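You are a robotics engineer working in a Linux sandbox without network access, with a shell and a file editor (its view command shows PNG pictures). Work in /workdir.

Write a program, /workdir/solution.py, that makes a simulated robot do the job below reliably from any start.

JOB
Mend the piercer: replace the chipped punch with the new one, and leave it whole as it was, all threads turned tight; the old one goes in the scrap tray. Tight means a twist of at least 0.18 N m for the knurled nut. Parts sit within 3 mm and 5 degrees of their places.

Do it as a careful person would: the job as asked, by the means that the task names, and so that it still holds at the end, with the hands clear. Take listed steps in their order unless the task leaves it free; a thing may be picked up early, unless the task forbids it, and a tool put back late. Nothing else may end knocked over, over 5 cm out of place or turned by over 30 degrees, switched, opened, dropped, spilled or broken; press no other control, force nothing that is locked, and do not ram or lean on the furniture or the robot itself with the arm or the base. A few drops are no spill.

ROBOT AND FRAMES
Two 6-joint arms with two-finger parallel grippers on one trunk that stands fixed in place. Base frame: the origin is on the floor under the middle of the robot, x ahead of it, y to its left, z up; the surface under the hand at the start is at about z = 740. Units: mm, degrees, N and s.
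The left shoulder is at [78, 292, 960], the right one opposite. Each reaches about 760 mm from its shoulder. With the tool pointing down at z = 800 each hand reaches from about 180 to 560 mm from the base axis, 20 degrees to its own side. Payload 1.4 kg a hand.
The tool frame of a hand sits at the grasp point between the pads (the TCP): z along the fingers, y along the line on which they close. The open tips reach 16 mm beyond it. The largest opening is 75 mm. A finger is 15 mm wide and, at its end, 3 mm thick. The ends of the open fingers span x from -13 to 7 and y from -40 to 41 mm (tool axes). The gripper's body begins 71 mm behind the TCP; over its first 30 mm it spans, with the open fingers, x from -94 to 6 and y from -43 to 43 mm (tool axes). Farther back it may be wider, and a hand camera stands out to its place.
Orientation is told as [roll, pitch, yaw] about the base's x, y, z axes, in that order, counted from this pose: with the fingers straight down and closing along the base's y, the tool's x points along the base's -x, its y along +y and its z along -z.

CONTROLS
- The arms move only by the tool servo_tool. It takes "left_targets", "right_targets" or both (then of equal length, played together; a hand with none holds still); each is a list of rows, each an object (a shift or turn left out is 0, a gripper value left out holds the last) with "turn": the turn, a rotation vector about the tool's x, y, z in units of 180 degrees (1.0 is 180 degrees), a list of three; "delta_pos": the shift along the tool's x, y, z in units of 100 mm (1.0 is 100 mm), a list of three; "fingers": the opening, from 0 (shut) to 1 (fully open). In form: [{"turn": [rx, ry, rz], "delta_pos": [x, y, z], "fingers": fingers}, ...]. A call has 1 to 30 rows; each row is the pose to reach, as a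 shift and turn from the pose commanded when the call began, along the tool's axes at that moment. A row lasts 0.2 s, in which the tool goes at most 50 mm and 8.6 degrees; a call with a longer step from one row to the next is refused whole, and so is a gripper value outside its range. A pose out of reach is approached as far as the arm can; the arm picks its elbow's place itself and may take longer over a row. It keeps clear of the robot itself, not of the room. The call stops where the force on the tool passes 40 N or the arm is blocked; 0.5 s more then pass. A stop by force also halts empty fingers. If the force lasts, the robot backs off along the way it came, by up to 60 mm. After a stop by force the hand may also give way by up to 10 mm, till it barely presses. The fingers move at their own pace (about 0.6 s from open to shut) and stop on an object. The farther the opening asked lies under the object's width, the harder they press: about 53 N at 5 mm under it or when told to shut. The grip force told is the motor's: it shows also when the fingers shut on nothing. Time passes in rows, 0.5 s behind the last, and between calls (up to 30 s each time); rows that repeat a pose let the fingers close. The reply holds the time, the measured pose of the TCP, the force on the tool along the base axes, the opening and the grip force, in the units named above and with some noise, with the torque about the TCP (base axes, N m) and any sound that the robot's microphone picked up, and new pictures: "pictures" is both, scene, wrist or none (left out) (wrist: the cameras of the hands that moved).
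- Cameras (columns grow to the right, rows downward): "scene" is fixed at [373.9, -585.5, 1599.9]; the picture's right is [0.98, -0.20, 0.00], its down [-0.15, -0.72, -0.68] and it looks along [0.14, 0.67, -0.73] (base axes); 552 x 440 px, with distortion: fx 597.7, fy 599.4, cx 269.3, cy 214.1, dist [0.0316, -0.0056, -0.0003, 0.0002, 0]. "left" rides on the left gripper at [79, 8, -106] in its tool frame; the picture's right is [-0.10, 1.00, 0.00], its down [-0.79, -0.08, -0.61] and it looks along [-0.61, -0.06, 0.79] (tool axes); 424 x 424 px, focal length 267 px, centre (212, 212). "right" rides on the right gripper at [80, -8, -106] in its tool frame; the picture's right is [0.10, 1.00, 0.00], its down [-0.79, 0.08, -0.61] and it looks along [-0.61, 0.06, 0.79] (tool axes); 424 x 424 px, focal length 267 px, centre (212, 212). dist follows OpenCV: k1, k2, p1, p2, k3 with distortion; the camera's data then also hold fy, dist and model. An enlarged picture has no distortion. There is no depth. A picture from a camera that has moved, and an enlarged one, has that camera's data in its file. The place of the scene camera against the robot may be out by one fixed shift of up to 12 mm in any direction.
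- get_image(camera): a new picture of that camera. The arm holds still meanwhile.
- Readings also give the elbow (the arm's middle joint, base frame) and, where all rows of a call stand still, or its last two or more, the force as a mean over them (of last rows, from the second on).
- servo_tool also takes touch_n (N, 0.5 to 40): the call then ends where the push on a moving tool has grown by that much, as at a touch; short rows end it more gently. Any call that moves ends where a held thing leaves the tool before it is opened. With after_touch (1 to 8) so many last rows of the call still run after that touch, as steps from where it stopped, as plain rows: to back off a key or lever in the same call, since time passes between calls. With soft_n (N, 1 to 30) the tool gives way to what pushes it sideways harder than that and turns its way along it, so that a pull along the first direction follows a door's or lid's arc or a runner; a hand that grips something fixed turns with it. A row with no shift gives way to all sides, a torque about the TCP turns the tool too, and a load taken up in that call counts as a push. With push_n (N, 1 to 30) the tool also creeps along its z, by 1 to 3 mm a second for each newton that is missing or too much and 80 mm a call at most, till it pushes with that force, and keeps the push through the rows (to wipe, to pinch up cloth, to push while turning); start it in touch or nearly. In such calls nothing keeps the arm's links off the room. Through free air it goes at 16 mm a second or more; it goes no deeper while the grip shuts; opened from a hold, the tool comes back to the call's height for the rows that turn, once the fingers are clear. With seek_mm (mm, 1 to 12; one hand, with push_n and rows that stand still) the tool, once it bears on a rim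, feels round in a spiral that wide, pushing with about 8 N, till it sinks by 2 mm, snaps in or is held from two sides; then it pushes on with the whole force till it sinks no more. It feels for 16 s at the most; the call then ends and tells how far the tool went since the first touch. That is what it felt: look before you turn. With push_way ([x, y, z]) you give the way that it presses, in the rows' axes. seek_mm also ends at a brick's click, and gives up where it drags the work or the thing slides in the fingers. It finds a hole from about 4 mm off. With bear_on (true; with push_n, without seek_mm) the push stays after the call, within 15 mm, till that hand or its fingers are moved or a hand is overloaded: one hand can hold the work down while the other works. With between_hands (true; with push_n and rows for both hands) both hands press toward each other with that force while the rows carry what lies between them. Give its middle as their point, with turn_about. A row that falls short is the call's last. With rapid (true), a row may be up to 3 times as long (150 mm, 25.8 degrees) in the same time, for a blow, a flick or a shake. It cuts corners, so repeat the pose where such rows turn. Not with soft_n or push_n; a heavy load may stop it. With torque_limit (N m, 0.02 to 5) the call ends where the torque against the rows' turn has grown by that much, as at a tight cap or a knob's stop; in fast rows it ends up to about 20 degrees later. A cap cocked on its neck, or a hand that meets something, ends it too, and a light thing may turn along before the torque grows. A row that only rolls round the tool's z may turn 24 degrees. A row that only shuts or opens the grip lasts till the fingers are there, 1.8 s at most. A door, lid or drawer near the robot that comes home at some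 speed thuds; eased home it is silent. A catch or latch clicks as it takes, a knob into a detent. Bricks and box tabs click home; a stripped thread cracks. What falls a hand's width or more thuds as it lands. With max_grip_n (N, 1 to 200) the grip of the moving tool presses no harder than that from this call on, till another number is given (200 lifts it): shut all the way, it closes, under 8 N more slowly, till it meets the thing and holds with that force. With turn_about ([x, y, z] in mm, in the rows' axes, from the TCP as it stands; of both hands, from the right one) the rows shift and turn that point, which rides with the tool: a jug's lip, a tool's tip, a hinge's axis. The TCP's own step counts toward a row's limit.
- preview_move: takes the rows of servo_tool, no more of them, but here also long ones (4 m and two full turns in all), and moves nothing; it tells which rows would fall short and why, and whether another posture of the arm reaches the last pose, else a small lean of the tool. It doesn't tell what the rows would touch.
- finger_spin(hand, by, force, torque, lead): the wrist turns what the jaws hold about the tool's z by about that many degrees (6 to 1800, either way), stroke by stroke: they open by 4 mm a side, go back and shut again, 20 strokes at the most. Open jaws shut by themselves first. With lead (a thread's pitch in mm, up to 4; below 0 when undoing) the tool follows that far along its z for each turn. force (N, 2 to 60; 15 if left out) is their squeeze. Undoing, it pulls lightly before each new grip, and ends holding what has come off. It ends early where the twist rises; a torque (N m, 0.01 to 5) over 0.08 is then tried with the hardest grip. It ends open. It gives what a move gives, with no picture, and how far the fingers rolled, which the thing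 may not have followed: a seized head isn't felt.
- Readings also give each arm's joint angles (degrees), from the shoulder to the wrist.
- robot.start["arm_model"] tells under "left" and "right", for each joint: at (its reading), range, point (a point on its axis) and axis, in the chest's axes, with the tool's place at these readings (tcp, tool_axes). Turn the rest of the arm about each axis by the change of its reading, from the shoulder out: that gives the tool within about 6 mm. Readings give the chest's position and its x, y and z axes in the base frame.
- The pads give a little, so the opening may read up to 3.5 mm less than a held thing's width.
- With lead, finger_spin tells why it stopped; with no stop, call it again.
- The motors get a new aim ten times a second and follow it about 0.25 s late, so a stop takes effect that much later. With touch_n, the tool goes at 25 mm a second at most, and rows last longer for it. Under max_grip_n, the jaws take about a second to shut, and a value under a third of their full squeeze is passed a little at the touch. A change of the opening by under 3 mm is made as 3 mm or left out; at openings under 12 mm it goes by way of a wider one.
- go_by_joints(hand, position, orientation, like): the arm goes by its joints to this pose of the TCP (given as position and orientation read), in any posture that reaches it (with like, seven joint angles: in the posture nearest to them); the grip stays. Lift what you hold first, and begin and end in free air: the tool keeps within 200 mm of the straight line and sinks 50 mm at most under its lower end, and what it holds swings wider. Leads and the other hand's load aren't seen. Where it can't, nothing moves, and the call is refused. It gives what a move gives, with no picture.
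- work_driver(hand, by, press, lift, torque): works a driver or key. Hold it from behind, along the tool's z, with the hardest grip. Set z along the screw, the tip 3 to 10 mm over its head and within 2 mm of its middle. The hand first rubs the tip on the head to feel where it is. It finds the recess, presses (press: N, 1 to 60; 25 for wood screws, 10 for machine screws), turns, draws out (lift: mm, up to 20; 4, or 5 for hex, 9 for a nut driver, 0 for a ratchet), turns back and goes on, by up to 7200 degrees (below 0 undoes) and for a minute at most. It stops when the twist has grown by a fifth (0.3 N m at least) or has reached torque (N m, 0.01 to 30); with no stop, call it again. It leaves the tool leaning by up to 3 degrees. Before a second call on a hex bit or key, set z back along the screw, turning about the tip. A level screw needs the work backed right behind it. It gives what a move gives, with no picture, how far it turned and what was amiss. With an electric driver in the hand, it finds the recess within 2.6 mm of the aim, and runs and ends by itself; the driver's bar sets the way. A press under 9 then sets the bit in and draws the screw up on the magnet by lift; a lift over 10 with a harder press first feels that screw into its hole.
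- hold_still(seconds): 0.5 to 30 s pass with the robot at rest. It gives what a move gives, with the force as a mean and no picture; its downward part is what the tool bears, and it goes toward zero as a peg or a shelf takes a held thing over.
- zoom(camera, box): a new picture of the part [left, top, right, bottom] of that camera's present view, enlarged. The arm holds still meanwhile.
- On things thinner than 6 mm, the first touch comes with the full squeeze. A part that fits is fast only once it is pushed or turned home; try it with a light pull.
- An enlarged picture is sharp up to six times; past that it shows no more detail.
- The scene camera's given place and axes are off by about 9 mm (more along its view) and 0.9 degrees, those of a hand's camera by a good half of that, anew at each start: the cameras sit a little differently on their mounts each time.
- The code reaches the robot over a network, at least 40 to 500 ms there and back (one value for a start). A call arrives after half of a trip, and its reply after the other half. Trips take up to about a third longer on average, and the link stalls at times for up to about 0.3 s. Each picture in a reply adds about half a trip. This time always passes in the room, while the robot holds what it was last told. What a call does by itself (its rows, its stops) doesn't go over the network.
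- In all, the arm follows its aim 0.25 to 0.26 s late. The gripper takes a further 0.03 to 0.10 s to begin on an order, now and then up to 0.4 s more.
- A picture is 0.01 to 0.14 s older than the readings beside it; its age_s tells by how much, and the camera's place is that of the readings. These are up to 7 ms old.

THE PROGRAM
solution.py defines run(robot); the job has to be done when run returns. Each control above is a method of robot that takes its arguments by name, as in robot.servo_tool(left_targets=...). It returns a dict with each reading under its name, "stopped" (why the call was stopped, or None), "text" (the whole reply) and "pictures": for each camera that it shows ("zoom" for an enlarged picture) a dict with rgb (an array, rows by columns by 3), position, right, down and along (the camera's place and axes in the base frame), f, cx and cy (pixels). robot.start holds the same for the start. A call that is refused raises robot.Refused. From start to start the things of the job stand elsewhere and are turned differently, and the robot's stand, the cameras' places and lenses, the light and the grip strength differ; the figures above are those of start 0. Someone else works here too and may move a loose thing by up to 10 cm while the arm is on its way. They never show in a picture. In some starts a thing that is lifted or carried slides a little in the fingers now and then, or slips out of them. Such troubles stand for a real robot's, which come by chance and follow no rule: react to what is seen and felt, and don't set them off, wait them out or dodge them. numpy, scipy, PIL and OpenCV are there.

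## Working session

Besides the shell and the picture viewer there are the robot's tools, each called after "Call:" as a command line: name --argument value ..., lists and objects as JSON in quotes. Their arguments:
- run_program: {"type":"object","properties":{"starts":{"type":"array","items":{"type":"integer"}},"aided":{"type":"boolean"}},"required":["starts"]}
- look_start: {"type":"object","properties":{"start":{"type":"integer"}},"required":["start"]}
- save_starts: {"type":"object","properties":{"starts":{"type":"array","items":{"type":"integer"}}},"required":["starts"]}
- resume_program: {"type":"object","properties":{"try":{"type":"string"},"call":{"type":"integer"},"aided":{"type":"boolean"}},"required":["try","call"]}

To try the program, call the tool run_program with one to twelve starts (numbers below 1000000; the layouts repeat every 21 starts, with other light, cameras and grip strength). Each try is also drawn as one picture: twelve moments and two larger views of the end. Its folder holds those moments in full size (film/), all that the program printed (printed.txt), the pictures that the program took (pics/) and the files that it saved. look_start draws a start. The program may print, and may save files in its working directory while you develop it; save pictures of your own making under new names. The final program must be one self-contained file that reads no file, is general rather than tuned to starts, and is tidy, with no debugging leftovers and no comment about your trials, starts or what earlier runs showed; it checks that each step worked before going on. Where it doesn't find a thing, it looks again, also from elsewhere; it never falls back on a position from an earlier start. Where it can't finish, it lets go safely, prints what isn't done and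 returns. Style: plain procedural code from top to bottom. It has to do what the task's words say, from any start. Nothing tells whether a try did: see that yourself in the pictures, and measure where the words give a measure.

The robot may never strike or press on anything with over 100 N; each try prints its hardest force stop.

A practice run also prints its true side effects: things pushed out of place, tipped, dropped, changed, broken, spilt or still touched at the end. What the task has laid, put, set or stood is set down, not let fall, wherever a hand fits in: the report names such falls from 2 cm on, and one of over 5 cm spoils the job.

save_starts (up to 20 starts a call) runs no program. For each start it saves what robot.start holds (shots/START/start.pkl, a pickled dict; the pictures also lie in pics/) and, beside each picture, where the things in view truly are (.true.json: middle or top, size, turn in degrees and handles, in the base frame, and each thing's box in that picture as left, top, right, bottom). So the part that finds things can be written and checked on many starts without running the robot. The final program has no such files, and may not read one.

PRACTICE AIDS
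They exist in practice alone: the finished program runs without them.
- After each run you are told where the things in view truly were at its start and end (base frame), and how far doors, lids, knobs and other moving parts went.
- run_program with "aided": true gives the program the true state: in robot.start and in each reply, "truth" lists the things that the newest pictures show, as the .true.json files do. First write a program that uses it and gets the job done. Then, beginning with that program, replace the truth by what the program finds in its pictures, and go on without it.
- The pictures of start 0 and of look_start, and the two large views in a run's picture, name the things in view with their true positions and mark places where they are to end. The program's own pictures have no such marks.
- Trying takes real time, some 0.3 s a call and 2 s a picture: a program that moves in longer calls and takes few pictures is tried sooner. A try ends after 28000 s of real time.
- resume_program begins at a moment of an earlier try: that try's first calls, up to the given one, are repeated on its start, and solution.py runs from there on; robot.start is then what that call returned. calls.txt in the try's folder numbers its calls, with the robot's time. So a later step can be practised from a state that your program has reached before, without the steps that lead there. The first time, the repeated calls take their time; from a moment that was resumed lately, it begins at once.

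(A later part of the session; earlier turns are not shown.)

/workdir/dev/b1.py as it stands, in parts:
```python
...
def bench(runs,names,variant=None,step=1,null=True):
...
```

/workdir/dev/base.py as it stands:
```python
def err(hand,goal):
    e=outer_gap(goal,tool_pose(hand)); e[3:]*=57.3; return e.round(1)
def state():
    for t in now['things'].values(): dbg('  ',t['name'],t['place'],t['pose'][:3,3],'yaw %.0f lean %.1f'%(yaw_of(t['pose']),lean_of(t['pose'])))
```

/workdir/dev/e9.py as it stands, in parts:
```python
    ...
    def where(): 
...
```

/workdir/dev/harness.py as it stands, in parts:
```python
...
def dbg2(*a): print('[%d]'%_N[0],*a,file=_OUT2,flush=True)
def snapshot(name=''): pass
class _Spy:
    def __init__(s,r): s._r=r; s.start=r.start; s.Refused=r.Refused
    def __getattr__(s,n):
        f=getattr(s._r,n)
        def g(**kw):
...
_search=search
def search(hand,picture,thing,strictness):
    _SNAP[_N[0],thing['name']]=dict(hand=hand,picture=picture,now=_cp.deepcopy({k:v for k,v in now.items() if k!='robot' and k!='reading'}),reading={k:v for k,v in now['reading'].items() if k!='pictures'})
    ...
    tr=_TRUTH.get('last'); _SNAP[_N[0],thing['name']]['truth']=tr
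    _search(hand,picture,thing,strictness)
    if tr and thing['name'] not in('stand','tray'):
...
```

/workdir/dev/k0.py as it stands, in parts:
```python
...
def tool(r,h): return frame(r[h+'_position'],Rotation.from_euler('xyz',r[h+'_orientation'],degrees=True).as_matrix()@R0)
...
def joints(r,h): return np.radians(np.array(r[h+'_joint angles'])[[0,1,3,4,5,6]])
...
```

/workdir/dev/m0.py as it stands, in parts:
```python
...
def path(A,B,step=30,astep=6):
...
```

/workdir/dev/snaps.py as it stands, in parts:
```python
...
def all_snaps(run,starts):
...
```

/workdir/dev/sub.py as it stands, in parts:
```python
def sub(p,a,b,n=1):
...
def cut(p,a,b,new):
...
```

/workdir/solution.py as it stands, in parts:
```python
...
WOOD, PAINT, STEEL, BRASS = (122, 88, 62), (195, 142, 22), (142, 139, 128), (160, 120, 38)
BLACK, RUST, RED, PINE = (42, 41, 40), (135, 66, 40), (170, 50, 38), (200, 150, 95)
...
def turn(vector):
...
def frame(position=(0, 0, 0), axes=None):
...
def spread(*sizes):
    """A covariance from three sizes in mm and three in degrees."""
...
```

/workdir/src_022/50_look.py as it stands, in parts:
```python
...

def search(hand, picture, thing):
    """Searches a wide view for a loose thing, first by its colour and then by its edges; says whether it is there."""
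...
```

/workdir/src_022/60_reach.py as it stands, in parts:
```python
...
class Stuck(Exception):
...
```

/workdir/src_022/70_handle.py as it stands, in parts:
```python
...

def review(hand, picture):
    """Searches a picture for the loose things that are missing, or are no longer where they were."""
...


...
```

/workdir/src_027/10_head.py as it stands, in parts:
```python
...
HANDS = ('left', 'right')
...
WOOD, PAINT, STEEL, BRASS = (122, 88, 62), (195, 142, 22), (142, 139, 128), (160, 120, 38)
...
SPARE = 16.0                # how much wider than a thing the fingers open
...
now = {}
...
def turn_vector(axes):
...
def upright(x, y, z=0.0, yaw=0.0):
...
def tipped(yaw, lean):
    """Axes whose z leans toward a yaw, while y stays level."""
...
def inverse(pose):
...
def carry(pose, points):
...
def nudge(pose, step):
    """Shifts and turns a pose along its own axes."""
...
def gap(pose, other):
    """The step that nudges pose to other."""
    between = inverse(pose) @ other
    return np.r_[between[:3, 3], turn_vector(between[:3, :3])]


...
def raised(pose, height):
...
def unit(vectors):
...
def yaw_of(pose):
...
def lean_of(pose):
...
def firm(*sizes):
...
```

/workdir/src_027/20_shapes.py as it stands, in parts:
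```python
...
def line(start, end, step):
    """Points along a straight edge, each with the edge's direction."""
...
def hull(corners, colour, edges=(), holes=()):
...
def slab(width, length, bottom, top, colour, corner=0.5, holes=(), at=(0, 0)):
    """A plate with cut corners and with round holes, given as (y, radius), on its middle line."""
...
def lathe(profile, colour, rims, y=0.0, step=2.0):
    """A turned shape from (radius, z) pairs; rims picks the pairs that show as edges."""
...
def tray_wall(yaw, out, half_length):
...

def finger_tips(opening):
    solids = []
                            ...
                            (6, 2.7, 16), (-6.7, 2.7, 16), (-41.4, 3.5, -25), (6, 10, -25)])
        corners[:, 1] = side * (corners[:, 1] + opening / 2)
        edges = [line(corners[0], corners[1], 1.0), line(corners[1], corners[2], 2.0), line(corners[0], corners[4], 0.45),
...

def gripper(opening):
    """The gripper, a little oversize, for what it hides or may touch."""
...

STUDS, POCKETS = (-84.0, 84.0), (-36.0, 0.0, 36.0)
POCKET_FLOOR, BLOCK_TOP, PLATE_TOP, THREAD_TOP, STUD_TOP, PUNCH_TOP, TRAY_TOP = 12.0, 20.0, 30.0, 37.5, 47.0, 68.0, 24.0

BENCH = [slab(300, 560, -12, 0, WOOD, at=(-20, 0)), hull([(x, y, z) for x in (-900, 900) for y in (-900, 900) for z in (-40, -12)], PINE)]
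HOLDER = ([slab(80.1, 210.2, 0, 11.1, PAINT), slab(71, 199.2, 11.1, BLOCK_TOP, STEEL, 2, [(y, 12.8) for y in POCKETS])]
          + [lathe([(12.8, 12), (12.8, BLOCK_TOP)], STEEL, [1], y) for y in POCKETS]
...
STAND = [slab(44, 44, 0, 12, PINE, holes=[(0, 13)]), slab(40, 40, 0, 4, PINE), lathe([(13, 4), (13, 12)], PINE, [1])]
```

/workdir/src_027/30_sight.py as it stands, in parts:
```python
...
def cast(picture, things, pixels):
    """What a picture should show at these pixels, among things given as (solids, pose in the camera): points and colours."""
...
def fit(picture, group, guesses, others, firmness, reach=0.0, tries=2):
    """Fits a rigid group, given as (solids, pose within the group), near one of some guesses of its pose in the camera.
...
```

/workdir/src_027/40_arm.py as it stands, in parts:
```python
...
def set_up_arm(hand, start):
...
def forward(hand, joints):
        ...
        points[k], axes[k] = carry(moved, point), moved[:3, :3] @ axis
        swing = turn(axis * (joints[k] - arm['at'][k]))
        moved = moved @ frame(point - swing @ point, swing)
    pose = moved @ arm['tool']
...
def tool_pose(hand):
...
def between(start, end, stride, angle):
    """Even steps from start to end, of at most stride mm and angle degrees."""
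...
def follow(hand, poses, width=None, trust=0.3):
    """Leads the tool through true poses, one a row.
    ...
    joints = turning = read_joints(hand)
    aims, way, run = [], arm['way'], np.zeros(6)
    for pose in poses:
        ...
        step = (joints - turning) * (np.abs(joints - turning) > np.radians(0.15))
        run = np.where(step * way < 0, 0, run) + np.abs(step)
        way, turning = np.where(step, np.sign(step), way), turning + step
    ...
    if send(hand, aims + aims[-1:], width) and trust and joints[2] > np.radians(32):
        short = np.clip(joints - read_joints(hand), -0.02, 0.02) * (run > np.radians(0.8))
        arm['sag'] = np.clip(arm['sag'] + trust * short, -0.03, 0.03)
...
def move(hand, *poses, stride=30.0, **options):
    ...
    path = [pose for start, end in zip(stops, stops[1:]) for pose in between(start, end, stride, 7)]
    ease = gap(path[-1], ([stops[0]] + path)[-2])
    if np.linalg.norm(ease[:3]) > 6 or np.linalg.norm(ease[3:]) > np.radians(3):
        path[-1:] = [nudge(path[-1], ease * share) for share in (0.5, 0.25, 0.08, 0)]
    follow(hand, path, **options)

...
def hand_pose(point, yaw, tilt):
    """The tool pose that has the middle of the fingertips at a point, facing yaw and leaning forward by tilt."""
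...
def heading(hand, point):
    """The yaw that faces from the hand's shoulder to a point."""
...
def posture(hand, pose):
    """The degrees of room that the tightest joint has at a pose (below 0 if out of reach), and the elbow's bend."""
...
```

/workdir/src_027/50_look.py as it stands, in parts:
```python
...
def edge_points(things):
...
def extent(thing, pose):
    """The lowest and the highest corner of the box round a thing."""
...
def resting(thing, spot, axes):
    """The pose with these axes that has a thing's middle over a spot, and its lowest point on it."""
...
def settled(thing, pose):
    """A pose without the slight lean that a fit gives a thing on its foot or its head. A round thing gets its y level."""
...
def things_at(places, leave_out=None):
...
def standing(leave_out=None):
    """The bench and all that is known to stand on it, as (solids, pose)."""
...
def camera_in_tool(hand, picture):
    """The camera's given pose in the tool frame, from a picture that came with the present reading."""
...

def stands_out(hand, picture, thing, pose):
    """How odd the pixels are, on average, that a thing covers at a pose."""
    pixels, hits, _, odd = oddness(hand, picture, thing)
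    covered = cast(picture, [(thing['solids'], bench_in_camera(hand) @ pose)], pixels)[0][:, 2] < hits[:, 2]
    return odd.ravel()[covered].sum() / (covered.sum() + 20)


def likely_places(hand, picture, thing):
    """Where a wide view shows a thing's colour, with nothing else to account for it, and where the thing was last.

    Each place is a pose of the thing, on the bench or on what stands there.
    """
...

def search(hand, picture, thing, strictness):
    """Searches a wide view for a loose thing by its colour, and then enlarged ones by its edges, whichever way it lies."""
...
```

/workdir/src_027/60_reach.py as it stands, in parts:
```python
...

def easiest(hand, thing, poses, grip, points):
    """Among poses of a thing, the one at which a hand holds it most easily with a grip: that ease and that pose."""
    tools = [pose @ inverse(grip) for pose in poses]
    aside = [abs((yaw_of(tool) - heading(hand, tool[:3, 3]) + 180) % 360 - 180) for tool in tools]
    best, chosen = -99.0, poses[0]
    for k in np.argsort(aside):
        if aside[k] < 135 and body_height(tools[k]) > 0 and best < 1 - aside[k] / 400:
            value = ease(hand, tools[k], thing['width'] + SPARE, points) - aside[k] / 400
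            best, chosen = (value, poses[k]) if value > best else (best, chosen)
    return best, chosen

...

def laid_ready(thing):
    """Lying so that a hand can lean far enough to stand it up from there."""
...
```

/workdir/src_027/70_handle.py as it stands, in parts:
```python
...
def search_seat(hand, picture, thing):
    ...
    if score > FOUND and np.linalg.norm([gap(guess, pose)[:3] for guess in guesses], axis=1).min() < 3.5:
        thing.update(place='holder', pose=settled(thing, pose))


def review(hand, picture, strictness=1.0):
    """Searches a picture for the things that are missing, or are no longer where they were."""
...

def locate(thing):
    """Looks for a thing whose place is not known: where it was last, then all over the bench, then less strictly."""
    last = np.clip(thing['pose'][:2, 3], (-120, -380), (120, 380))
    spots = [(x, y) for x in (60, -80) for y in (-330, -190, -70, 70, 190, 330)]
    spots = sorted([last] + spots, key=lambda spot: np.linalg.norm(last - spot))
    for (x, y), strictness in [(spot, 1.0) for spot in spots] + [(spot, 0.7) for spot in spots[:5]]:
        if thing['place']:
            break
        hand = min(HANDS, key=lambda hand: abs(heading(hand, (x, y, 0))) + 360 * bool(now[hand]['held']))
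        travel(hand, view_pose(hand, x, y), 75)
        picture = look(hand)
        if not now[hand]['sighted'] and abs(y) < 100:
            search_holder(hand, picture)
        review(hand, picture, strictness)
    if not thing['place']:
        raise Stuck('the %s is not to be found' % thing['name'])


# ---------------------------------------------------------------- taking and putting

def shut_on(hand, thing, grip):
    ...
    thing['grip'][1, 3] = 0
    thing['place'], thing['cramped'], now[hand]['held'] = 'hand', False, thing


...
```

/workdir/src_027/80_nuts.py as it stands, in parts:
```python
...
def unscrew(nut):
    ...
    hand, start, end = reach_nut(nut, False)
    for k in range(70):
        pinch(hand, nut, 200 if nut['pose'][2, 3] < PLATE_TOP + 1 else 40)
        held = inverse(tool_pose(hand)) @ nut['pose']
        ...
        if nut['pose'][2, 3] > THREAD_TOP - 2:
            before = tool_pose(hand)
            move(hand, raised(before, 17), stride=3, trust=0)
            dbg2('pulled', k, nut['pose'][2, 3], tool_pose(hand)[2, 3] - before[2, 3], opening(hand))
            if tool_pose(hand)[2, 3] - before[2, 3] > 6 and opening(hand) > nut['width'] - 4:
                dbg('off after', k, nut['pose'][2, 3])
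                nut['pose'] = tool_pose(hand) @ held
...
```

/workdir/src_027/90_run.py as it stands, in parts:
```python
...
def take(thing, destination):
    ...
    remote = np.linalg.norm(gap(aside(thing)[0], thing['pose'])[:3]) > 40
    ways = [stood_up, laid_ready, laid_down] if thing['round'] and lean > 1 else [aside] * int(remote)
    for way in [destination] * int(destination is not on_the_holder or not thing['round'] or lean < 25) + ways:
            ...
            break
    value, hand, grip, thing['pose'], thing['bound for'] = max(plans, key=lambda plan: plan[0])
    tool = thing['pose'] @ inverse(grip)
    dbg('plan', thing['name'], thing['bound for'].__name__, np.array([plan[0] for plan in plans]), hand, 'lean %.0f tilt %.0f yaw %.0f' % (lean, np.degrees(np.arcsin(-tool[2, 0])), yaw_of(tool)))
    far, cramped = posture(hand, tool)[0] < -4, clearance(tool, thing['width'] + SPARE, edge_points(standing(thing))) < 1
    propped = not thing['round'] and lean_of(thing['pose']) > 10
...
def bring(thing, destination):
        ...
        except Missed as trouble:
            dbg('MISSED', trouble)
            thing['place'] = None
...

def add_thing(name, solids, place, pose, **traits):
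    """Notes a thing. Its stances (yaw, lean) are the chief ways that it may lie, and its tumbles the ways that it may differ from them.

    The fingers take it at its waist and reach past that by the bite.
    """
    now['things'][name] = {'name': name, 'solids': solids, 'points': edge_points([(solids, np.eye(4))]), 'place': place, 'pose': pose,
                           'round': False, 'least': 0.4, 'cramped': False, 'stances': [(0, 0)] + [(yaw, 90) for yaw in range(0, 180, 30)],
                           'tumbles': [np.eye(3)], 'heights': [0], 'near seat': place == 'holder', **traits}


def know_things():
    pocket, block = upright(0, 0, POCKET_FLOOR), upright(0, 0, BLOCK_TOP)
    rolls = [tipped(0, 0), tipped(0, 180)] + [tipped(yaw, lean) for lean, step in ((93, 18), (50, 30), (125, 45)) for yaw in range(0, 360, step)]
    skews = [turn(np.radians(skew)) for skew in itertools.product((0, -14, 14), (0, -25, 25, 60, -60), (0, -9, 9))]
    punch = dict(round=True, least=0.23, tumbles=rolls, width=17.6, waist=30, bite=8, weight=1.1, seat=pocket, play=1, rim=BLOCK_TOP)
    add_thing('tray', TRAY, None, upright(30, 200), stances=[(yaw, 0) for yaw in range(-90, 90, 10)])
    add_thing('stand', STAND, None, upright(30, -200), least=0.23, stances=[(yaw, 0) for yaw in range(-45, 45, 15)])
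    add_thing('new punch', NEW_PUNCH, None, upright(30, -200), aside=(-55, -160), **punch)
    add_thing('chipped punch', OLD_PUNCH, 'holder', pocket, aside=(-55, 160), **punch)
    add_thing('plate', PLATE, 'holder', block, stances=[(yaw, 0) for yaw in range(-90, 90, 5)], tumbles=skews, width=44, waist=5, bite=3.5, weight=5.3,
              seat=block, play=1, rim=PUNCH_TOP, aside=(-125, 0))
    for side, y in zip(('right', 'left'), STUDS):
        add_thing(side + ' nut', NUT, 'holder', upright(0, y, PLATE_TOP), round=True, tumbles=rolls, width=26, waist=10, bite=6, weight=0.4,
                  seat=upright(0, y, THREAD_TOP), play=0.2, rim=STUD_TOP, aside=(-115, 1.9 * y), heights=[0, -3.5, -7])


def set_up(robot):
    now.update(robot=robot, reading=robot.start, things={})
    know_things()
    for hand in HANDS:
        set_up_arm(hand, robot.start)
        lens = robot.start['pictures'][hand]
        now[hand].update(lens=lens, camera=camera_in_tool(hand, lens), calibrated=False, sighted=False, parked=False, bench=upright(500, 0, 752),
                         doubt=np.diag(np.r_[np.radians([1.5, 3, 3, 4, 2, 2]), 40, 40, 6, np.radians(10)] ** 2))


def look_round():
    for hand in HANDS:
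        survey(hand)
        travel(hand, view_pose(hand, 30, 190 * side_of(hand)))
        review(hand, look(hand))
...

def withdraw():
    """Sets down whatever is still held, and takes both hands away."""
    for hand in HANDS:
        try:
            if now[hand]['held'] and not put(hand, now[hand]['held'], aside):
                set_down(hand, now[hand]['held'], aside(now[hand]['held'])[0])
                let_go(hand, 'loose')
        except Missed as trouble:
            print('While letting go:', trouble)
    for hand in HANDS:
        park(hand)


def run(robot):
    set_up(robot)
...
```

```bash
cd /workdir; cat > dev/ed1.py <<'EOF'
exec(open('/workdir/dev/sub.py').read())
cut('50_look.py','def stands_out','def likely_places','''def stands_out(hand, picture, thing, pose):
    """How odd the pixels are, on average, that a thing covers at a pose. It counts for less if all round it is odd, too."""
    pixels, hits, _, odd = oddness(hand, picture, thing)
    pose = bench_in_camera(hand) @ pose
    covered = (cast(picture, [(thing['solids'], pose)], pixels)[0][:, 2] < hits[:, 2]).reshape(odd.shape)
    away = cv2.distanceTransform(np.uint8(~covered), cv2.DIST_L2, 3) * 4 * np.linalg.norm(pose[:3, 3]) / picture['f']
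    inside, around = (odd[part].sum() / (part.sum() + 20) for part in (covered, (away > 3) & (away < 14)))
    return inside * np.interp(around, (0.35, 0.78), (1, 0.3))


''')
cut('50_look.py','def search(hand',None,'''def follow_lead(thing, strictness=1.0):
    """Takes the best match so far for the thing, if it is good enough."""
    score, pose = thing['lead']
    if score > strictness * thing['least']:
        thing.update(place='loose', pose=settled(thing, pose), lead=(0, None))


def search(hand, picture, thing):
    """Searches a wide view for a loose thing by its colour, and then enlarged ones by its edges, whichever way it lies.

    A match counts for less off the board, and where a hand has reached for the thing in vain.
    """
    lean = 15 if len(thing['tumbles']) > 1 else 0.5
    firmness = firm(10, 10, 3, lean, lean, 0.1 if thing['round'] else 10)
    room = thing['points'] + 35 * unit(thing['points'] - thing['points'].mean(0))
    for place in likely_places(hand, picture, thing):
        guesses = tumbled(hand, thing, place)
        closer = take_picture(hand, carry(inverse(tool_pose(hand)) @ place, room), 4)
        pose, score = sight(hand, closer, thing, guesses, firmness, 16, 3 + len(guesses) // 2)
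        middle = extent(thing, pose).mean(0)
        doubts = sum(np.linalg.norm(tool[:3, 3] - middle) < 40 for tool in thing['tried'])
        doubts += (np.abs(middle[:2] - BOARD_MIDDLE) > BOARD_SIZE / 2).any()
        score *= stands_out(hand, closer, thing, pose) * 0.8 ** doubts
        dbg('search', thing['name'], round(score, 2), 'from', place[:3, 3], 'at', middle, 'lean %.0f' % lean_of(pose))
        if score > thing['lead'][0] and not is_taken(thing, pose):
            thing['lead'] = score, pose
        if thing['lead'][0] > 1.3 * thing['least']:
            break
    follow_lead(thing)
''')
sub('20_shapes.py',"BENCH = [slab(300, 560, -12, 0, WOOD, at=(-20, 0)), hull(","BOARD_MIDDLE, BOARD_SIZE = np.array([-20.0, 0.0]), np.array([300.0, 560.0])\n\nBENCH = [slab(*BOARD_SIZE, -12, 0, WOOD, at=BOARD_MIDDLE),\n         hull(")
sub('20_shapes.py',"68.0, 24.0\n\nBOARD","68.0, 24.0\nBOARD")
sub('70_handle.py','def review(hand, picture, strictness=1.0):','def review(hand, picture):')
sub('70_handle.py','search(hand, picture, thing, strictness)','search(hand, picture, thing)')
cut('70_handle.py','def locate','# ---------------------------------------------------------------- taking','''def locate(thing):
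    """Looks for a thing whose place is not known: where it was last, then all over the bench. At last a weak match will do."""
    last = np.clip(thing['pose'][:2, 3], (-120, -380), (120, 380))
    spots = [(x, y) for x in (60, -80) for y in (-330, -190, -70, 70, 190, 330)]
    for x, y in sorted([last] + spots, key=lambda spot: np.linalg.norm(last - spot)):
        if thing['place']:
            return
        hand = min(HANDS, key=lambda hand: abs(heading(hand, (x, y, 0))) + 360 * bool(now[hand]['held']))
        travel(hand, view_pose(hand, x, y), 75)
        picture = look(hand)
        if not now[hand]['sighted'] and abs(y) < 100:
            search_holder(hand, picture)
        review(hand, picture)
    follow_lead(thing, 0.6)
    if not thing['place']:
        raise Stuck('the %s is not to be found' % thing['name'])


''')
sub('70_handle.py',"    thing['place'], thing['cramped'], now[hand]['held'] = 'hand', False, thing\n","    thing.update(place='hand', cramped=False, tried=[], lead=(0, None))\n    now[hand]['held'] = thing\n")
sub('70_handle.py',"        thing.update(place='holder', pose=settled(thing, pose))","        thing.update(place='holder', pose=settled(thing, pose), lead=(0, None))")
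sub('60_reach.py','def easiest(','''def drawback(hand, thing, pose, tool, points):
    """What speaks against holding a thing at a pose: points that hide it from the hand's camera, and like tries in vain."""
    middle = extent(thing, pose).mean(0)
    eye, points = (tool @ now[hand]['camera'])[:3, 3] - middle, points - middle
    share = points[:, :2] @ eye[:2] / (eye[:2] @ eye[:2])
    over = (points - share[:, None] * eye)[(share > 0.15) & (share < 1)]
    hidden = thing['round'] and ((np.hypot(*over[:, :2].T) < 8) & (over[:, 2] > 0)).any()
    return 0.4 * hidden + 0.3 * sum((np.abs(gap(tool, tried)) < (20, 20, 20, 0.4, 0.4, 0.4)).all() for tried in thing['tried'])


def easiest(''')
sub('60_reach.py',"            value = ease(hand, tools[k], thing['width'] + SPARE, points) - aside[k] / 400\n","            value = ease(hand, tools[k], thing['width'] + SPARE, points) - aside[k] / 400\n            value -= drawback(hand, thing, poses[k], tools[k], points)\n")
sub('60_reach.py','def laid_ready','''def as_it_lies(thing):
    return ways_to_rest(thing, work_spots(thing), lean_of(thing['pose']))


def laid_ready''')
sub('90_run.py','[stood_up, laid_ready, laid_down]','[stood_up, laid_ready, laid_down, as_it_lies]')
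sub('90_run.py',"    far, cramped =","    thing['tried'].append(tool)\n    far, cramped =")
sub('90_run.py',"'least': 0.4, 'cramped': False,","'least': 0.4, 'lead': (0, None), 'tried': [], 'cramped': False,")
sub('90_run.py',"upright(30, 200), stances","upright(30, 200), least=0.26, stances")
cut('80_nuts.py',"    for k in range(70):\n        pinch(hand, nut, 200 if","            before = tool_pose","""    heights = [-np.inf]
    for _ in range(70):
        heights.append(nut['pose'][2, 3])
        pinch(hand, nut, 200 if heights[-1] < PLATE_TOP + 1 else 40)
        held = inverse(tool_pose(hand)) @ nut['pose']
        swing(hand, nut, start, end)
        stalled = heights[-1] < heights[-2] + 0.15
        if heights[-1] + PITCH * (end - start) / 360 > THREAD_TOP - (2.5 if stalled else 0.8):
""")
sub('80_nuts.py',"dbg2('pulled', k,","dbg2('pulled', len(heights) - 2,")
sub('80_nuts.py',"dbg('off after', k,","dbg('off after', len(heights) - 2,")
sub('20_shapes.py',"STUDS, POCKETS = (-84.0, 84.0), (-36.0, 0.0, 36.0)","STUDS, POCKETS, PITCH = (-84.0, 84.0), (-36.0, 0.0, 36.0), 1.25")
sub('/workdir/dev/harness.py','def search(hand,picture,thing,strictness):','def search(hand,picture,thing):')
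sub('/workdir/dev/harness.py','_search(hand,picture,thing,strictness)','_search(hand,picture,thing)')
EOF
python3 dev/ed1.py; cat > dev/p5.py <<'EOF'
exec(open('/workdir/dev/snaps.py').read())
import time
def dbg(*a): print('   ',*a)
class Done(Exception): pass
def reach_for(*a): raise Done()
def rake(*a): print('    rake')
def locate(t): pass
st,c0,name,dest,n=sys.argv[1:6]
for st,call,nm,s,T,L in all_snaps('028',[int(st)]):
    if call<int(c0): continue
    thing=now['things'][name]
    if len(sys.argv)>6:
        x,y,lean=map(float,sys.argv[6:9]); thing.update(place='loose',pose=resting(thing,(x,y,0),tipped(0,lean)))
    elif name=='chipped punch': thing.update(place='holder',pose=thing['seat'])
    print(call,[(k,t['place'],t['pose'][:3,3].round()) for k,t in now['things'].items()])
    if now['things']['plate']['place'] is None: now['things']['plate'].update(place='loose',pose=upright(-125,0))
    for k in range(int(n)):
        t=time.time()
        try: take(thing,globals()[dest])
        except Done: pass
        print('%.0fs'%(time.time()-t))
    break
EOF
python3 dev/p5.py 86 350 'chipped punch' in_the_tray 3 & python3 dev/p5.py 84 320 'left nut' aside 2 -12 122 180; wait
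```

```text
328 [('tray', 'loose', array([ 31., 205.,   0.])), ('stand', 'loose', array([  44., -198.,   -2.])), ('new punch', 'loose', array([ 109., -243.,   -3.])), ('chipped punch', 'holder', array([ 0.,  0., 12.])), ('plate', 'holder', array([ 0.,  0., 20.])), ('right nut', 'loose', array([-117., -161.,    0.])), ('left nut', 'loose', array([-12., 122.,  15.]))]
    plan left nut as_it_lies [-99.   -99.     0.08   0.08   0.74] left lean 180 tilt 10 yaw 90
84s
    plan left nut as_it_lies [-99.   -99.     0.08   0.08   0.71] left lean 180 tilt 25 yaw -90
84s
```

```bash
cd /workdir; sed -n 20,34p runs/028_start86/log.txt | cut -c1-170; python3 dev/p5.py 86 140 'chipped punch' in_the_tray 3
```

```text
[312 t721 w965] CREEP [-1.  0.  1.] left ['pinch', 'swing', 'move', 'swing_back']
[322 t746 w1011] off after 19 37.342333127011756
[331 t764 w1040] set down [ 7.97 -4.65  0.51] [-1.4, 2.0, 8.0]
[336 t771 w1048] put left nut loose [-105.14  154.86    0.77] lean 0
[336 t771 w1050] plan plate aside [0.68] right lean 0 tilt 20 yaw 90
[355 t812 w1089] DROP plate [  9.57   5.06 104.59]
[355 t812 w1089] STOPPED servo_tool injected drop of plate
[355 t812 w1089] MISSED the plate has slipped
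[359 t818 w1095] on seat? plate 0.9 [-0.78  0.28 20.11]
[359 t818 w1098] plan plate aside [0.69] right lean 0 tilt 15 yaw 90
[379 t858 w1147] set down [-0.16  0.16 -1.49] [-0.7, -1.1, 2.2]
[384 t865 w1154] put plate loose [-124.58    1.1    -0.3 ] lean 0
[384 t865 w1167] plan chipped punch in_the_tray [0.6] right lean 0 tilt 45 yaw 90
[393 t885 w1181] MISSED the chipped punch is not where it was
[397 t894 w1189] on seat? chipped punch 0.79 [ 0.06 -0.03 11.34]
154 [('tray', 'loose', array([ 30., 205.,   0.])), ('stand', 'loose', array([  40., -200.,   -0.])), ('new punch', 'loose', array([  91., -229.,   -3.])), ('chipped punch', 'holder', array([ 0.,  0., 12.])), ('plate', 'holder', array([ 0.,  0., 20.])), ('right nut', None, array([-114., -160.,   16.])), ('left nut', 'holder', array([ 0., 84., 30.]))]
    plan chipped punch in_the_tray [0.46] right lean 0 tilt 45 yaw -0
5s
    plan chipped punch in_the_tray [0.24] right lean 0 tilt 40 yaw 90
5s
    plan chipped punch in_the_tray [0.22] left lean 0 tilt 30 yaw -60
4s
```

```bash
cd /workdir; cat > dev/p6.py <<'EOF'
exec(open('/workdir/dev/snaps.py').read())
for st,call,nm,s,T,L in all_snaps('028',[86]):
    if call<140: continue
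    break
def locate(t): pass
th=now['things']; th['plate'].update(place='loose',pose=upright(-125,0)); th['left nut'].update(place='loose',pose=upright(-105,155)); thing=th['chipped punch']
print([now[h]['bench'][:3,3] for h in HANDS],[np.degrees(now[h]['errors']) for h in HANDS])
points=edge_points(standing(thing)); starts=[thing['pose']@upright(0,0,0,y) for y in range(0,360,15)]
for hand in HANDS:
    for tilt in range(10,46,5):
        g=grip_of(thing,tilt); a,p=easiest(hand,thing,starts,g,points); b,q=easiest(hand,thing,in_the_tray(thing),g,points); t=p@inverse(g)
        print(hand,tilt,'%.2f %.2f'%(a,b),'yaw %.0f'%yaw_of(t),np.array(posture(hand,t)),'clear %.1f'%clearance(t,thing['width']+SPARE,points),'lift',np.array(posture(hand,raised(t,88))))
EOF
python3 dev/p6.py
```

```text
[array([505.45, -71.97, 751.61]), array([508.72, -82.34, 750.98])] [array([ 0.  ,  0.07, -0.68,  0.63,  1.1 , -1.35]), array([ 0.17,  1.29, -1.88,  0.15,  0.34, -4.33])]
left 10 -1.67 0.73 yaw -45 [-16.65  26.  ] clear 0.2 lift [-19.08  26.  ]
left 15 -1.65 0.90 yaw -45 [-16.45  26.  ] clear 2.9 lift [-14.25  26.  ]
left 20 -0.99 0.97 yaw -60 [-9.4 26. ] clear 9.6 lift [-14.56  26.  ]
left 25 -0.00 0.99 yaw -60 [15.58 41.58] clear 6.8 lift [-8.34 26.  ]
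left 30 0.35 0.99 yaw -60 [31.2 57.2] clear 3.4 lift [15.59 41.59]
left 35 0.58 0.99 yaw -0 [29.69 55.69] clear 5.1 lift [13.89 39.89]
left 40 0.62 0.99 yaw -0 [38.63 64.63] clear 5.4 lift [27.17 53.17]
left 45 0.66 0.99 yaw -0 [46.02 72.02] clear 5.6 lift [36.95 62.95]
right 10 0.64 -2.71 yaw 75 [25.93 55.37] clear 5.9 lift [ 5.86 35.32]
right 15 0.72 -2.11 yaw 60 [36.89 66.22] clear 5.8 lift [19.36 51.83]
right 20 0.88 -1.69 yaw 60 [45.35 75.14] clear 9.6 lift [28.58 63.03]
right 25 0.88 -1.66 yaw 60 [53.43 82.93] clear 6.8 lift [36.95 72.23]
right 30 0.58 -1.56 yaw -0 [64.63 92.19] clear 4.9 lift [48.16 82.78]
right 35 0.62 -0.29 yaw -0 [68.69 98.94] clear 5.1 lift [56.56 90.42]
right 40 0.66 0.64 yaw -0 [ 66.  105.1] clear 5.4 lift [64.98 97.43]
right 45 0.69 0.88 yaw -0 [ 61.28 110.72] clear 5.6 lift [ 63.29 103.91]
```

```bash
cd /workdir; cat > dev/mk.sh <<'EOF'
#!/bin/bash
# mk.sh [experiment]: builds solution.py
cd /workdir; if [ -z "$1" ]; then cat src/*.py | grep -v '^ *dbg2\?(' > solution.py; else cat src/*.py dev/harness.py dev/base.py dev/$1.py > solution.py; fi; python3 -m py_compile solution.py
EOF
grep -n '' src/*.py | grep -v 'dbg' | awk -F: '{l=$0; sub(/^[^:]*:[^:]*:/,"",l); if (length(l)>130) print $1":"$2": "length(l)}' | wc -l;  grep -n '' src/*.py | grep -v 'dbg' | awk -F: '{l=$0; sub(/^[^:]*:[^:]*:/,"",l); if (length(l)>130) print $1":"$2": "l}'; python3 -m pyflakes --version
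```

```text
25
src/20_shapes.py:77:           + [lathe([(12, 12), (12, 19.5), (8.8, 19.5), (8.8, 49.6), (2, 55.2), (2, 67.8), (0, 67.8)], BLACK, [1, 3, 5], y) for y in (-36, 36)])
src/20_shapes.py:79: PLATE = [slab(43.6, 196.2, 0, 10, STEEL, 3, PLATE_HOLES)] + [lathe([(radius, 0), (radius, 10)], STEEL, [1], y) for y, radius in PLATE_HOLES]
src/20_shapes.py:81: NEW_PUNCH = [lathe([(0, 0), (12, 0), (12, 7.4), (8.85, 7.4), (8.85, 42), (7.9, 48), (7.8, 56), (0, 56)], STEEL, [1, 2, 6], step=1.5)]
src/20_shapes.py:84:         + [tray_wall(yaw, *size) for yaw, size in ((0, (50.3, 65.3)), (90, (65.3, 50.3)), (180, (50.3, 65.3)), (270, (65.3, 50.3)))])
src/30_sight.py:16:                     found.append(line((r0 * cos, solid['y'] + r0 * sin, z0), (r1 * cos, solid['y'] + r1 * sin, z1), solid['step']))
src/30_sight.py:38:             hits.append((np.where((depth > 0) & ((radius - r0) * (radius - r1) <= 0), depth, np.inf), -np.sign(rays[:, 2]) * up[2]))
src/40_arm.py:91:     gain = arm['doubt'] @ by_all.T @ np.linalg.inv(by_all @ arm['doubt'] @ by_all.T + noise + spread(0.5, 0.5, 0.5, 0.2, 0.2, 0.2))
src/50_look.py:32:     return [(thing['solids'], thing['pose']) for thing in now['things'].values() if thing['place'] in places and thing is not leave_out]
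src/50_look.py:66:     found = fit(picture, tips, [frame((0, 0, depth)) @ given for depth in (-10, 0, 10)], [], firm(6, 6, 6, 0.03, 0.03, 0.03), 12, 6)
src/50_look.py:86:     found = fit(picture, [(HOLDER, np.eye(4))] + things_at(['holder']), [view], others, firmness, 1.5 * doubt, 2 if doubt < 10 else 5)
src/50_look.py:144:     rim = [(x, y, 8) for x in (-39, 39) for y in range(-100, 101, 10)] + [(x, y, 8) for x in range(-30, 31, 10) for y in (-103, 103)]
src/60_reach.py:138:     """The best way to take a thing to one of some targets: its ease, the hand, the grip, and the thing's pose as that grip meets it."""
src/60_reach.py:156:     """How far points of a thing, shifted in each of some ways, are from all else as seen from above, up to what the fingers need."""
src/70_handle.py:135:     tools = [(hand, hand_pose(top, heading(hand, top) + aside, tilt)) for tilt in range(10, 61, 10) for aside in (0, -30, 30, -60, 60) for hand in HANDS]
src/80_nuts.py:14:             eases = [ease(hand, on_stud(nut, yaw) @ inverse(grip_of(nut, tilt)), nut['width'] + SPARE, points, 40) for yaw in yaws]
src/80_nuts.py:17:                 best = max(best, (min(1.5 * least, 0.3 + 0.7 * least) * (high - low + 3) - tilt / 8, hand, tilt, yaws[low], yaws[high]))
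src/90_run.py:25:     if (far or cramped or propped or thing['cramped']) and thing['place'] == 'loose' and np.ptp(extent(thing, thing['pose'])[:, 2]) < 48:
src/90_run.py:82:     """Notes a thing. Its stances (yaw, lean) are the chief ways that it may lie, and its tumbles the ways that it may differ from them.
src/90_run.py:86:     now['things'][name] = {'name': name, 'solids': solids, 'points': edge_points([(solids, np.eye(4))]), 'place': place, 'pose': pose,
src/90_run.py:87:                            'round': False, 'least': 0.4, 'lead': (0, None), 'tried': [], 'cramped': False, 'stances': [(0, 0)] + [(yaw, 90) for yaw in range(0, 180, 30)],
src/90_run.py:93:     rolls = [tipped(0, 0), tipped(0, 180)] + [tipped(yaw, lean) for lean, step in ((93, 18), (50, 30), (125, 45)) for yaw in range(0, 360, step)]
src/90_run.py:95:     punch = dict(round=True, least=0.23, tumbles=rolls, width=17.6, waist=30, bite=8, weight=1.1, seat=pocket, play=1, rim=BLOCK_TOP)
src/90_run.py:100:     add_thing('plate', PLATE, 'holder', block, stances=[(yaw, 0) for yaw in range(-90, 90, 5)], tumbles=skews, width=44, waist=5, bite=3.5, weight=5.3,
src/90_run.py:103:         add_thing(side + ' nut', NUT, 'holder', upright(0, y, PLATE_TOP), round=True, tumbles=rolls, width=26, waist=10, bite=6, weight=0.4,
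src/90_run.py:113:         now[hand].update(lens=lens, camera=camera_in_tool(hand, lens), calibrated=False, sighted=False, parked=False, bench=upright(500, 0, 752),
python3.13: No module named pyflakes
```

```bash
cd /workdir; cat > dev/ed2.py <<'EOF'
exec(open('/workdir/dev/sub.py').read())
cut('20_shapes.py',"HOLDER = (","STAND =","""THIN_PUNCH = [(12, 12), (12, 19.5), (8.8, 19.5), (8.8, 49.6), (2, 55.2), (2, 67.8), (0, 67.8)]
HOLDER = ([slab(80.1, 210.2, 0, 11.1, PAINT), slab(71, 199.2, 11.1, BLOCK_TOP, STEEL, 2, [(y, 12.8) for y in POCKETS])]
          + [lathe([(12.8, 12), (12.8, BLOCK_TOP)], STEEL, [1], y) for y in POCKETS]
          + [lathe([(3.95, BLOCK_TOP), (3.95, 45), (2.5, STUD_TOP), (0, STUD_TOP)], STEEL, [0], y) for y in STUDS]
          + [lathe(THIN_PUNCH, BLACK, [1, 3, 5], y) for y in POCKETS if y])
PLATE_HOLES = [(y, 9.7) for y in POCKETS] + [(y, 4.9) for y in STUDS]
PLATE = ([slab(43.6, 196.2, 0, 10, STEEL, 3, PLATE_HOLES)]
         + [lathe([(radius, 0), (radius, 10)], STEEL, [1], y) for y, radius in PLATE_HOLES])
NUT = [lathe([(4.45, 0), (8.35, 0), (8.35, 4.8), (12.67, 4.8), (12.67, 15), (4.3, 15), (4.45, 0)], BRASS, range(6), step=1.2)]
NEW_PUNCH = [lathe([(0, 0), (12, 0), (12, 7.4), (8.85, 7.4), (8.85, 42), (7.9, 48), (7.8, 56), (0, 56)],
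                   STEEL, [1, 2, 6], step=1.5)]
OLD_PUNCH = [lathe([(0, 0), (12, 0), (12, 7.5), (8.75, 7.5), (8.75, 42), (7.8, 51), (0, 51)], RUST, [1, 2], step=1.5)]
TRAY = [hull([(x, y, z) for x in (-46, 46) for y in (-61, 61) for z in (0, 4)], RED),
        tray_wall(0, 50.3, 65.3), tray_wall(90, 65.3, 50.3), tray_wall(180, 50.3, 65.3), tray_wall(270, 65.3, 50.3)]
""")
sub('30_sight.py',"""                    found.append(line((r0 * cos, solid['y'] + r0 * sin, z0), (r1 * cos, solid['y'] + r1 * sin, z1), solid['step']))
""","""                    ends = (r0 * cos, solid['y'] + r0 * sin, z0), (r1 * cos, solid['y'] + r1 * sin, z1)
                    found.append(line(*ends, solid['step']))
""")
sub('30_sight.py',"""            hits.append((np.where((depth > 0) & ((radius - r0) * (radius - r1) <= 0), depth, np.inf), -np.sign(rays[:, 2]) * up[2]))
""","""            hit = (depth > 0) & ((radius - r0) * (radius - r1) <= 0)
            hits.append((np.where(hit, depth, np.inf), -np.sign(rays[:, 2]) * up[2]))
""")
sub('40_arm.py',"""    gain = arm['doubt'] @ by_all.T @ np.linalg.inv(by_all @ arm['doubt'] @ by_all.T + noise + spread(0.5, 0.5, 0.5, 0.2, 0.2, 0.2))
""","""    scatter = by_all @ arm['doubt'] @ by_all.T + noise + spread(0.5, 0.5, 0.5, 0.2, 0.2, 0.2)
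    gain = arm['doubt'] @ by_all.T @ np.linalg.inv(scatter)
""")
sub('50_look.py',"for thing in now['things'].values() if thing['place'] in places and thing is not leave_out]","for thing in now['things'].values()\n            if thing['place'] in places and thing is not leave_out]")
sub('50_look.py',"""    found = fit(picture, tips, [frame((0, 0, depth)) @ given for depth in (-10, 0, 10)], [], firm(6, 6, 6, 0.03, 0.03, 0.03), 12, 6)
""","""    guesses = [frame((0, 0, depth)) @ given for depth in (-10, 0, 10)]
    found = fit(picture, tips, guesses, [], firm(6, 6, 6, 0.03, 0.03, 0.03), 12, 6)
""")
sub('50_look.py',"""    found = fit(picture, [(HOLDER, np.eye(4))] + things_at(['holder']), [view], others, firmness, 1.5 * doubt, 2 if doubt < 10 else 5)
""","""    group = [(HOLDER, np.eye(4))] + things_at(['holder'])
    found = fit(picture, group, [view], others, firmness, 1.5 * doubt, 2 if doubt < 10 else 5)
""")
sub('50_look.py',"for y in range(-100, 101, 10)] + [(x, y, 8)","for y in range(-100, 101, 10)]\n    rim += [(x, y, 8)")
sub('60_reach.py','"""The best way to take a thing to one of some targets: its ease, the hand, the grip, and the thing\'s pose as that grip meets it."""','"""The best way to take a thing to one of some targets: its ease, the hand, the grip, and the thing\'s pose for that grip."""')
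sub('60_reach.py','"""How far points of a thing, shifted in each of some ways, are from all else as seen from above, up to what the fingers need."""','"""The room round points of a thing as seen from above, for each of some shifts, up to what the fingers need."""')
sub('70_handle.py',"""    tools = [(hand, hand_pose(top, heading(hand, top) + aside, tilt)) for tilt in range(10, 61, 10) for aside in (0, -30, 30, -60, 60) for hand in HANDS]
""","""    tools = [(hand, hand_pose(top, heading(hand, top) + yaw, tilt))
             for tilt in range(10, 61, 10) for yaw in (0, -30, 30, -60, 60) for hand in HANDS]
""")
sub('60_reach.py',"aside = [abs(","askew = [abs(")
sub('60_reach.py',"np.argsort(aside)","np.argsort(askew)")
sub('60_reach.py',"aside[k]","askew[k]",0)
sub('80_nuts.py',"""            eases = [ease(hand, on_stud(nut, yaw) @ inverse(grip_of(nut, tilt)), nut['width'] + SPARE, points, 40) for yaw in yaws]
""","""            tools = [on_stud(nut, yaw) @ inverse(grip_of(nut, tilt)) for yaw in yaws]
            eases = [ease(hand, tool, nut['width'] + SPARE, points, 40) for tool in tools]
""")
sub('80_nuts.py',"""                best = max(best, (min(1.5 * least, 0.3 + 0.7 * least) * (high - low + 3) - tilt / 8, hand, tilt, yaws[low], yaws[high]))
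""","""                value = min(1.5 * least, 0.3 + 0.7 * least) * (high - low + 3) - tilt / 8
                best = max(best, (value, hand, tilt, yaws[low], yaws[high]))
""")
sub('90_run.py',"""    if (far or cramped or propped or thing['cramped']) and thing['place'] == 'loose' and np.ptp(extent(thing, thing['pose'])[:, 2]) < 48:
""","""    low = np.ptp(extent(thing, thing['pose'])[:, 2]) < 48
    if (far or cramped or propped or thing['cramped']) and thing['place'] == 'loose' and low:
""")
cut('90_run.py',"def add_thing","def look_round",'''def add_thing(name, solids, place, pose, **traits):
    """Notes a thing, with its place ('holder', 'loose', 'hand' or None if unknown) and its pose, or where to look first.

    Its stances (yaw, lean) are the chief ways that it may lie, and its tumbles the ways that it may differ from them.
    A match shows it from the least score on. The fingers take it at its waist and reach past that by the bite.
    It goes onto its seat, which leaves it some play, from the height of the rim.
    """
    thing = {'name': name, 'solids': solids, 'points': edge_points([(solids, np.eye(4))]), 'place': place, 'pose': pose,
             'stances': [(0, 0)] + [(yaw, 90) for yaw in range(0, 180, 30)], 'tumbles': [np.eye(3)], 'heights': [0],
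             'round': False, 'least': 0.4, 'lead': (0, None), 'tried': [], 'cramped': False, 'near seat': place == 'holder'}
    now['things'][name] = {**thing, **traits}


def know_things():
    pocket, block = upright(0, 0, POCKET_FLOOR), upright(0, 0, BLOCK_TOP)
    rolls = [tipped(0, 0), tipped(0, 180)]
    rolls += [tipped(yaw, lean) for lean, step in ((93, 18), (50, 30), (125, 45)) for yaw in range(0, 360, step)]
    skews = [turn(np.radians(skew)) for skew in itertools.product((0, -14, 14), (0, -25, 25, 60, -60), (0, -9, 9))]
    punch = dict(round=True, least=0.23, tumbles=rolls, width=17.6, waist=30, bite=8, weight=1.1,
                 seat=pocket, play=1, rim=BLOCK_TOP)
    add_thing('tray', TRAY, None, upright(30, 200), least=0.26, stances=[(yaw, 0) for yaw in range(-90, 90, 10)])
    add_thing('stand', STAND, None, upright(30, -200), least=0.23, stances=[(yaw, 0) for yaw in range(-45, 45, 15)])
    add_thing('new punch', NEW_PUNCH, None, upright(30, -200), aside=(-55, -160), **punch)
    add_thing('chipped punch', OLD_PUNCH, 'holder', pocket, aside=(-55, 160), **punch)
    add_thing('plate', PLATE, 'holder', block, stances=[(yaw, 0) for yaw in range(-90, 90, 5)], tumbles=skews,
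              width=44, waist=5, bite=3.5, weight=5.3, seat=block, play=1, rim=PUNCH_TOP, aside=(-125, 0))
    for side, y in zip(('right', 'left'), STUDS):
        add_thing(side + ' nut', NUT, 'holder', upright(0, y, PLATE_TOP), round=True, tumbles=rolls, heights=[0, -3.5, -7],
                  width=26, waist=10, bite=6, weight=0.4, seat=upright(0, y, THREAD_TOP), play=0.2, rim=STUD_TOP,
                  aside=(-115, 1.9 * y))


def set_up(robot):
    now.update(robot=robot, reading=robot.start, things={})
    know_things()
    for hand in HANDS:
        set_up_arm(hand, robot.start)
        lens = robot.start['pictures'][hand]
        now[hand].update(lens=lens, camera=camera_in_tool(hand, lens), calibrated=False, sighted=False, parked=False,
                         bench=upright(500, 0, 752),
                         doubt=np.diag(np.r_[np.radians([1.5, 3, 3, 4, 2, 2]), 40, 40, 6, np.radians(10)] ** 2))


''')
sub('90_run.py',"dbg('MISSED', trouble)","print('Looking again: %s.' % trouble)",0)
cut('90_run.py',"def withdraw","def run",'''def withdraw():
    """Sets down whatever is still held, and takes both hands away."""
    for hand in sorted(HANDS, key=lambda hand: not now[hand]['held']):
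        thing = now[hand]['held']
        try:
            if thing and not put(hand, thing, aside):
                set_down(hand, thing, aside(thing)[0])
                let_go(hand, 'loose')
        except (Missed, now['robot'].Refused) as trouble:
            print('While letting go: %s.' % trouble)
        park(hand)


''')
sub('/workdir/dev/harness.py',"def snapshot(name=''): pass","""def snapshot(name=''): pass
_print=print
def print(*a,**k):
    if 'file' not in k and str(a[0]).startswith('Looking again'): return dbg('MISSED',*a)
    _print(*a,**k)""")
EOF
python3 dev/ed2.py; dev/mk.sh; awk 'length>130' solution.py; wc solution.py; grep -n "dbg" solution.py; python3 - <<'EOF'
import ast,builtins,re
s=open('/workdir/solution.py').read(); t=ast.parse(s)
defs=[n.name for n in t.body if isinstance(n,(ast.FunctionDef,ast.ClassDef))]
for n in t.body:
    if isinstance(n,ast.Assign):
        for x in ast.walk(n.targets[0]):
            if isinstance(x,ast.Name): defs.append(x.id)
loads=[x.id for x in ast.walk(t) if isinstance(x,ast.Name) and isinstance(x.ctx,ast.Load)]
print('unused',[d for d in defs if d not in loads])
for f in t.body:
    if isinstance(f,ast.FunctionDef):
        st={x.id for x in ast.walk(f) if isinstance(x,ast.Name) and isinstance(x.ctx,ast.Store)}|{a.arg for x in ast.walk(f) if isinstance(x,ast.arguments) for a in x.args+[x.vararg,x.kwarg] if a}|{x.name for x in ast.walk(f) if isinstance(x,ast.ExceptHandler) and x.name}
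        ld={x.id for x in ast.walk(f) if isinstance(x,ast.Name) and isinstance(x.ctx,ast.Load)}
        if st-ld-{'_'}: print(f.name,'unused locals',st-ld-{'_'})
        und=ld-st-set(defs)-set(dir(builtins))-{'np','cv2','itertools','ConvexHull','cKDTree','Rotation'}
        if und: print(f.name,'undefined',und)
        if st&set(defs): print(f.name,'shadows',st&set(defs))
EOF
```

```text
 1618 10206 78342 solution.py
unused []
gap shadows {'between'}
finger_tips shadows {'opening'}
gripper shadows {'opening'}
forward shadows {'swing'}
follow shadows {'run'}
move undefined {'stride'}
move shadows {'ease'}
take unused locals {'value'}
```

```bash
cd /workdir; cat > dev/ed3.py <<'EOF'
exec(open('/workdir/dev/sub.py').read())
sub('10_head.py',"""    between = inverse(pose) @ other
    return np.r_[between[:3, 3], turn_vector(between[:3, :3])]""","""    step = inverse(pose) @ other
    return np.r_[step[:3, 3], turn_vector(step[:3, :3])]""")
sub('20_shapes.py',"def finger_tips(opening)","def finger_tips(width)")
sub('20_shapes.py',"def gripper(opening)","def gripper(width)")
sub('20_shapes.py',"+ opening / 2","+ width / 2",0)
sub('40_arm.py',"""        swing = turn(axis * (joints[k] - arm['at'][k]))
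        moved = moved @ frame(point - swing @ point, swing)""","""        turned = turn(axis * (joints[k] - arm['at'][k]))
        moved = moved @ frame(point - turned @ point, turned)""")
sub('40_arm.py',"aims, way, run = [], arm['way'], np.zeros(6)","aims, way, gone = [], arm['way'], np.zeros(6)")
sub('40_arm.py',"run = np.where(step * way < 0, 0, run)","gone = np.where(step * way < 0, 0, gone)")
sub('40_arm.py',"(run > np.radians(0.8))","(gone > np.radians(0.8))",0)
cut('40_arm.py',"    ease = gap(path[-1]","    follow(hand, path, **options)","""    back = gap(path[-1], ([stops[0]] + path)[-2])
    if np.linalg.norm(back[:3]) > 6 or np.linalg.norm(back[3:]) > np.radians(3):
        path[-1:] = [nudge(path[-1], back * share) for share in (0.5, 0.25, 0.08, 0)]
""")
sub('90_run.py',"    value, hand, grip, thing['pose']","    _, hand, grip, thing['pose']")
EOF
python3 dev/ed3.py; grep -n "opening" src/20_shapes.py; python3 dev/p1.py 2 18 19 2>&1 | cut -c1-140; dev/mk.sh e31
```

```text
2 [501. -80. 752.]
    strokes right 10 -73 107 [72, 72]
   right nut     aside         0.96 right tilt 15 15 yaw 15 15 at [-115. -160.] (3.7s) elbow 82 125
    strokes left 30 -94 16 [59, 67]
   left nut      aside         0.86 left tilt 30 30 yaw -30 -30 at [-115.  160.] (1.6s) elbow 82 126
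   plate         aside         0.69 right tilt 15 15 yaw 90 90 at [-125.    0.] (1.2s) elbow 64 107
   chipped punch in_the_tray   0.46 right tilt 45 45 yaw -0 45 at [ 30. 205.] (5.6s) elbow 110 65
   new punch     on_the_holder 0.82 right tilt 20 20 yaw -0 60 at [ 0. -0.] (3.8s) elbow 63 76
   plate         on_the_holder 0.69 right tilt 15 15 yaw 90 90 at [0. 0.] (0.3s) elbow 107 64
   left nut      on_the_holder 0.86 left tilt 30 30 yaw -30 -30 at [ 0. 84.] (1.2s) elbow 126 81
   right nut     on_the_holder 0.96 right tilt 15 15 yaw 15 15 at [  0. -84.] (2.7s) elbow 125 82
18 [501.  20. 752.]
    strokes right 10 -62 118 [52, 52]
   right nut     aside         0.90 right tilt 20 20 yaw 30 30 at [-115. -160.] (2.3s) elbow 76 122
    strokes left 10 -114 66 [62, 62]
   left nut      aside         0.92 left tilt 20 20 yaw -30 -15 at [-115.  160.] (2.3s) elbow 83 126
   plate         aside         0.63 left tilt 30 30 yaw -90 -90 at [-125.    0.] (0.9s) elbow 67 109
   chipped punch in_the_tray   0.44 right tilt 45 45 yaw -0 45 at [117. -12.] (6.8s) elbow 89 60
   new punch     on_the_holder 0.72 right tilt 25 25 yaw 15 60 at [ 0. -0.] (2.8s) elbow 105 63
   plate         on_the_holder 0.63 left tilt 30 30 yaw -90 -90 at [0. 0.] (0.2s) elbow 109 67
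   left nut      on_the_holder 0.92 left tilt 20 20 yaw -15 -30 at [ 0. 84.] (1.5s) elbow 126 82
   right nut     on_the_holder 0.90 right tilt 20 20 yaw 30 30 at [  0. -84.] (1.3s) elbow 122 75
19 [551. 120. 752.]
    strokes right 40 -6 74 [57, 57]
   right nut     aside         0.79 left tilt 35 35 yaw -15 -45 at [-115. -160.] (3.1s) elbow 79 100
    strokes left 10 -101 79 [52, 52]
   left nut      aside         0.90 left tilt 20 20 yaw -15 -0 at [-115.  160.] (2.4s) elbow 76 119
   plate         aside         0.51 left tilt 35 35 yaw -90 -90 at [-125.    0.] (0.9s) elbow 59 108
   chipped punch in_the_tray   0.72 left tilt 25 25 yaw -60 -0 at [ 30. 205.] (3.4s) elbow 69 77
   new punch     on_the_holder 0.48 left tilt 45 45 yaw -30 -0 at [ 0. -0.] (4.9s) elbow 74 104
   plate         on_the_holder 0.51 left tilt 35 35 yaw -90 -90 at [0. 0.] (0.3s) elbow 108 59
   left nut      on_the_holder 0.89 left tilt 20 20 yaw -0 -15 at [-0. 84.] (2.0s) elbow 119 75
   right nut     on_the_holder 0.79 left tilt 35 35 yaw -45 -15 at [ -0. -84.] (2.8s) elbow 100 79
```

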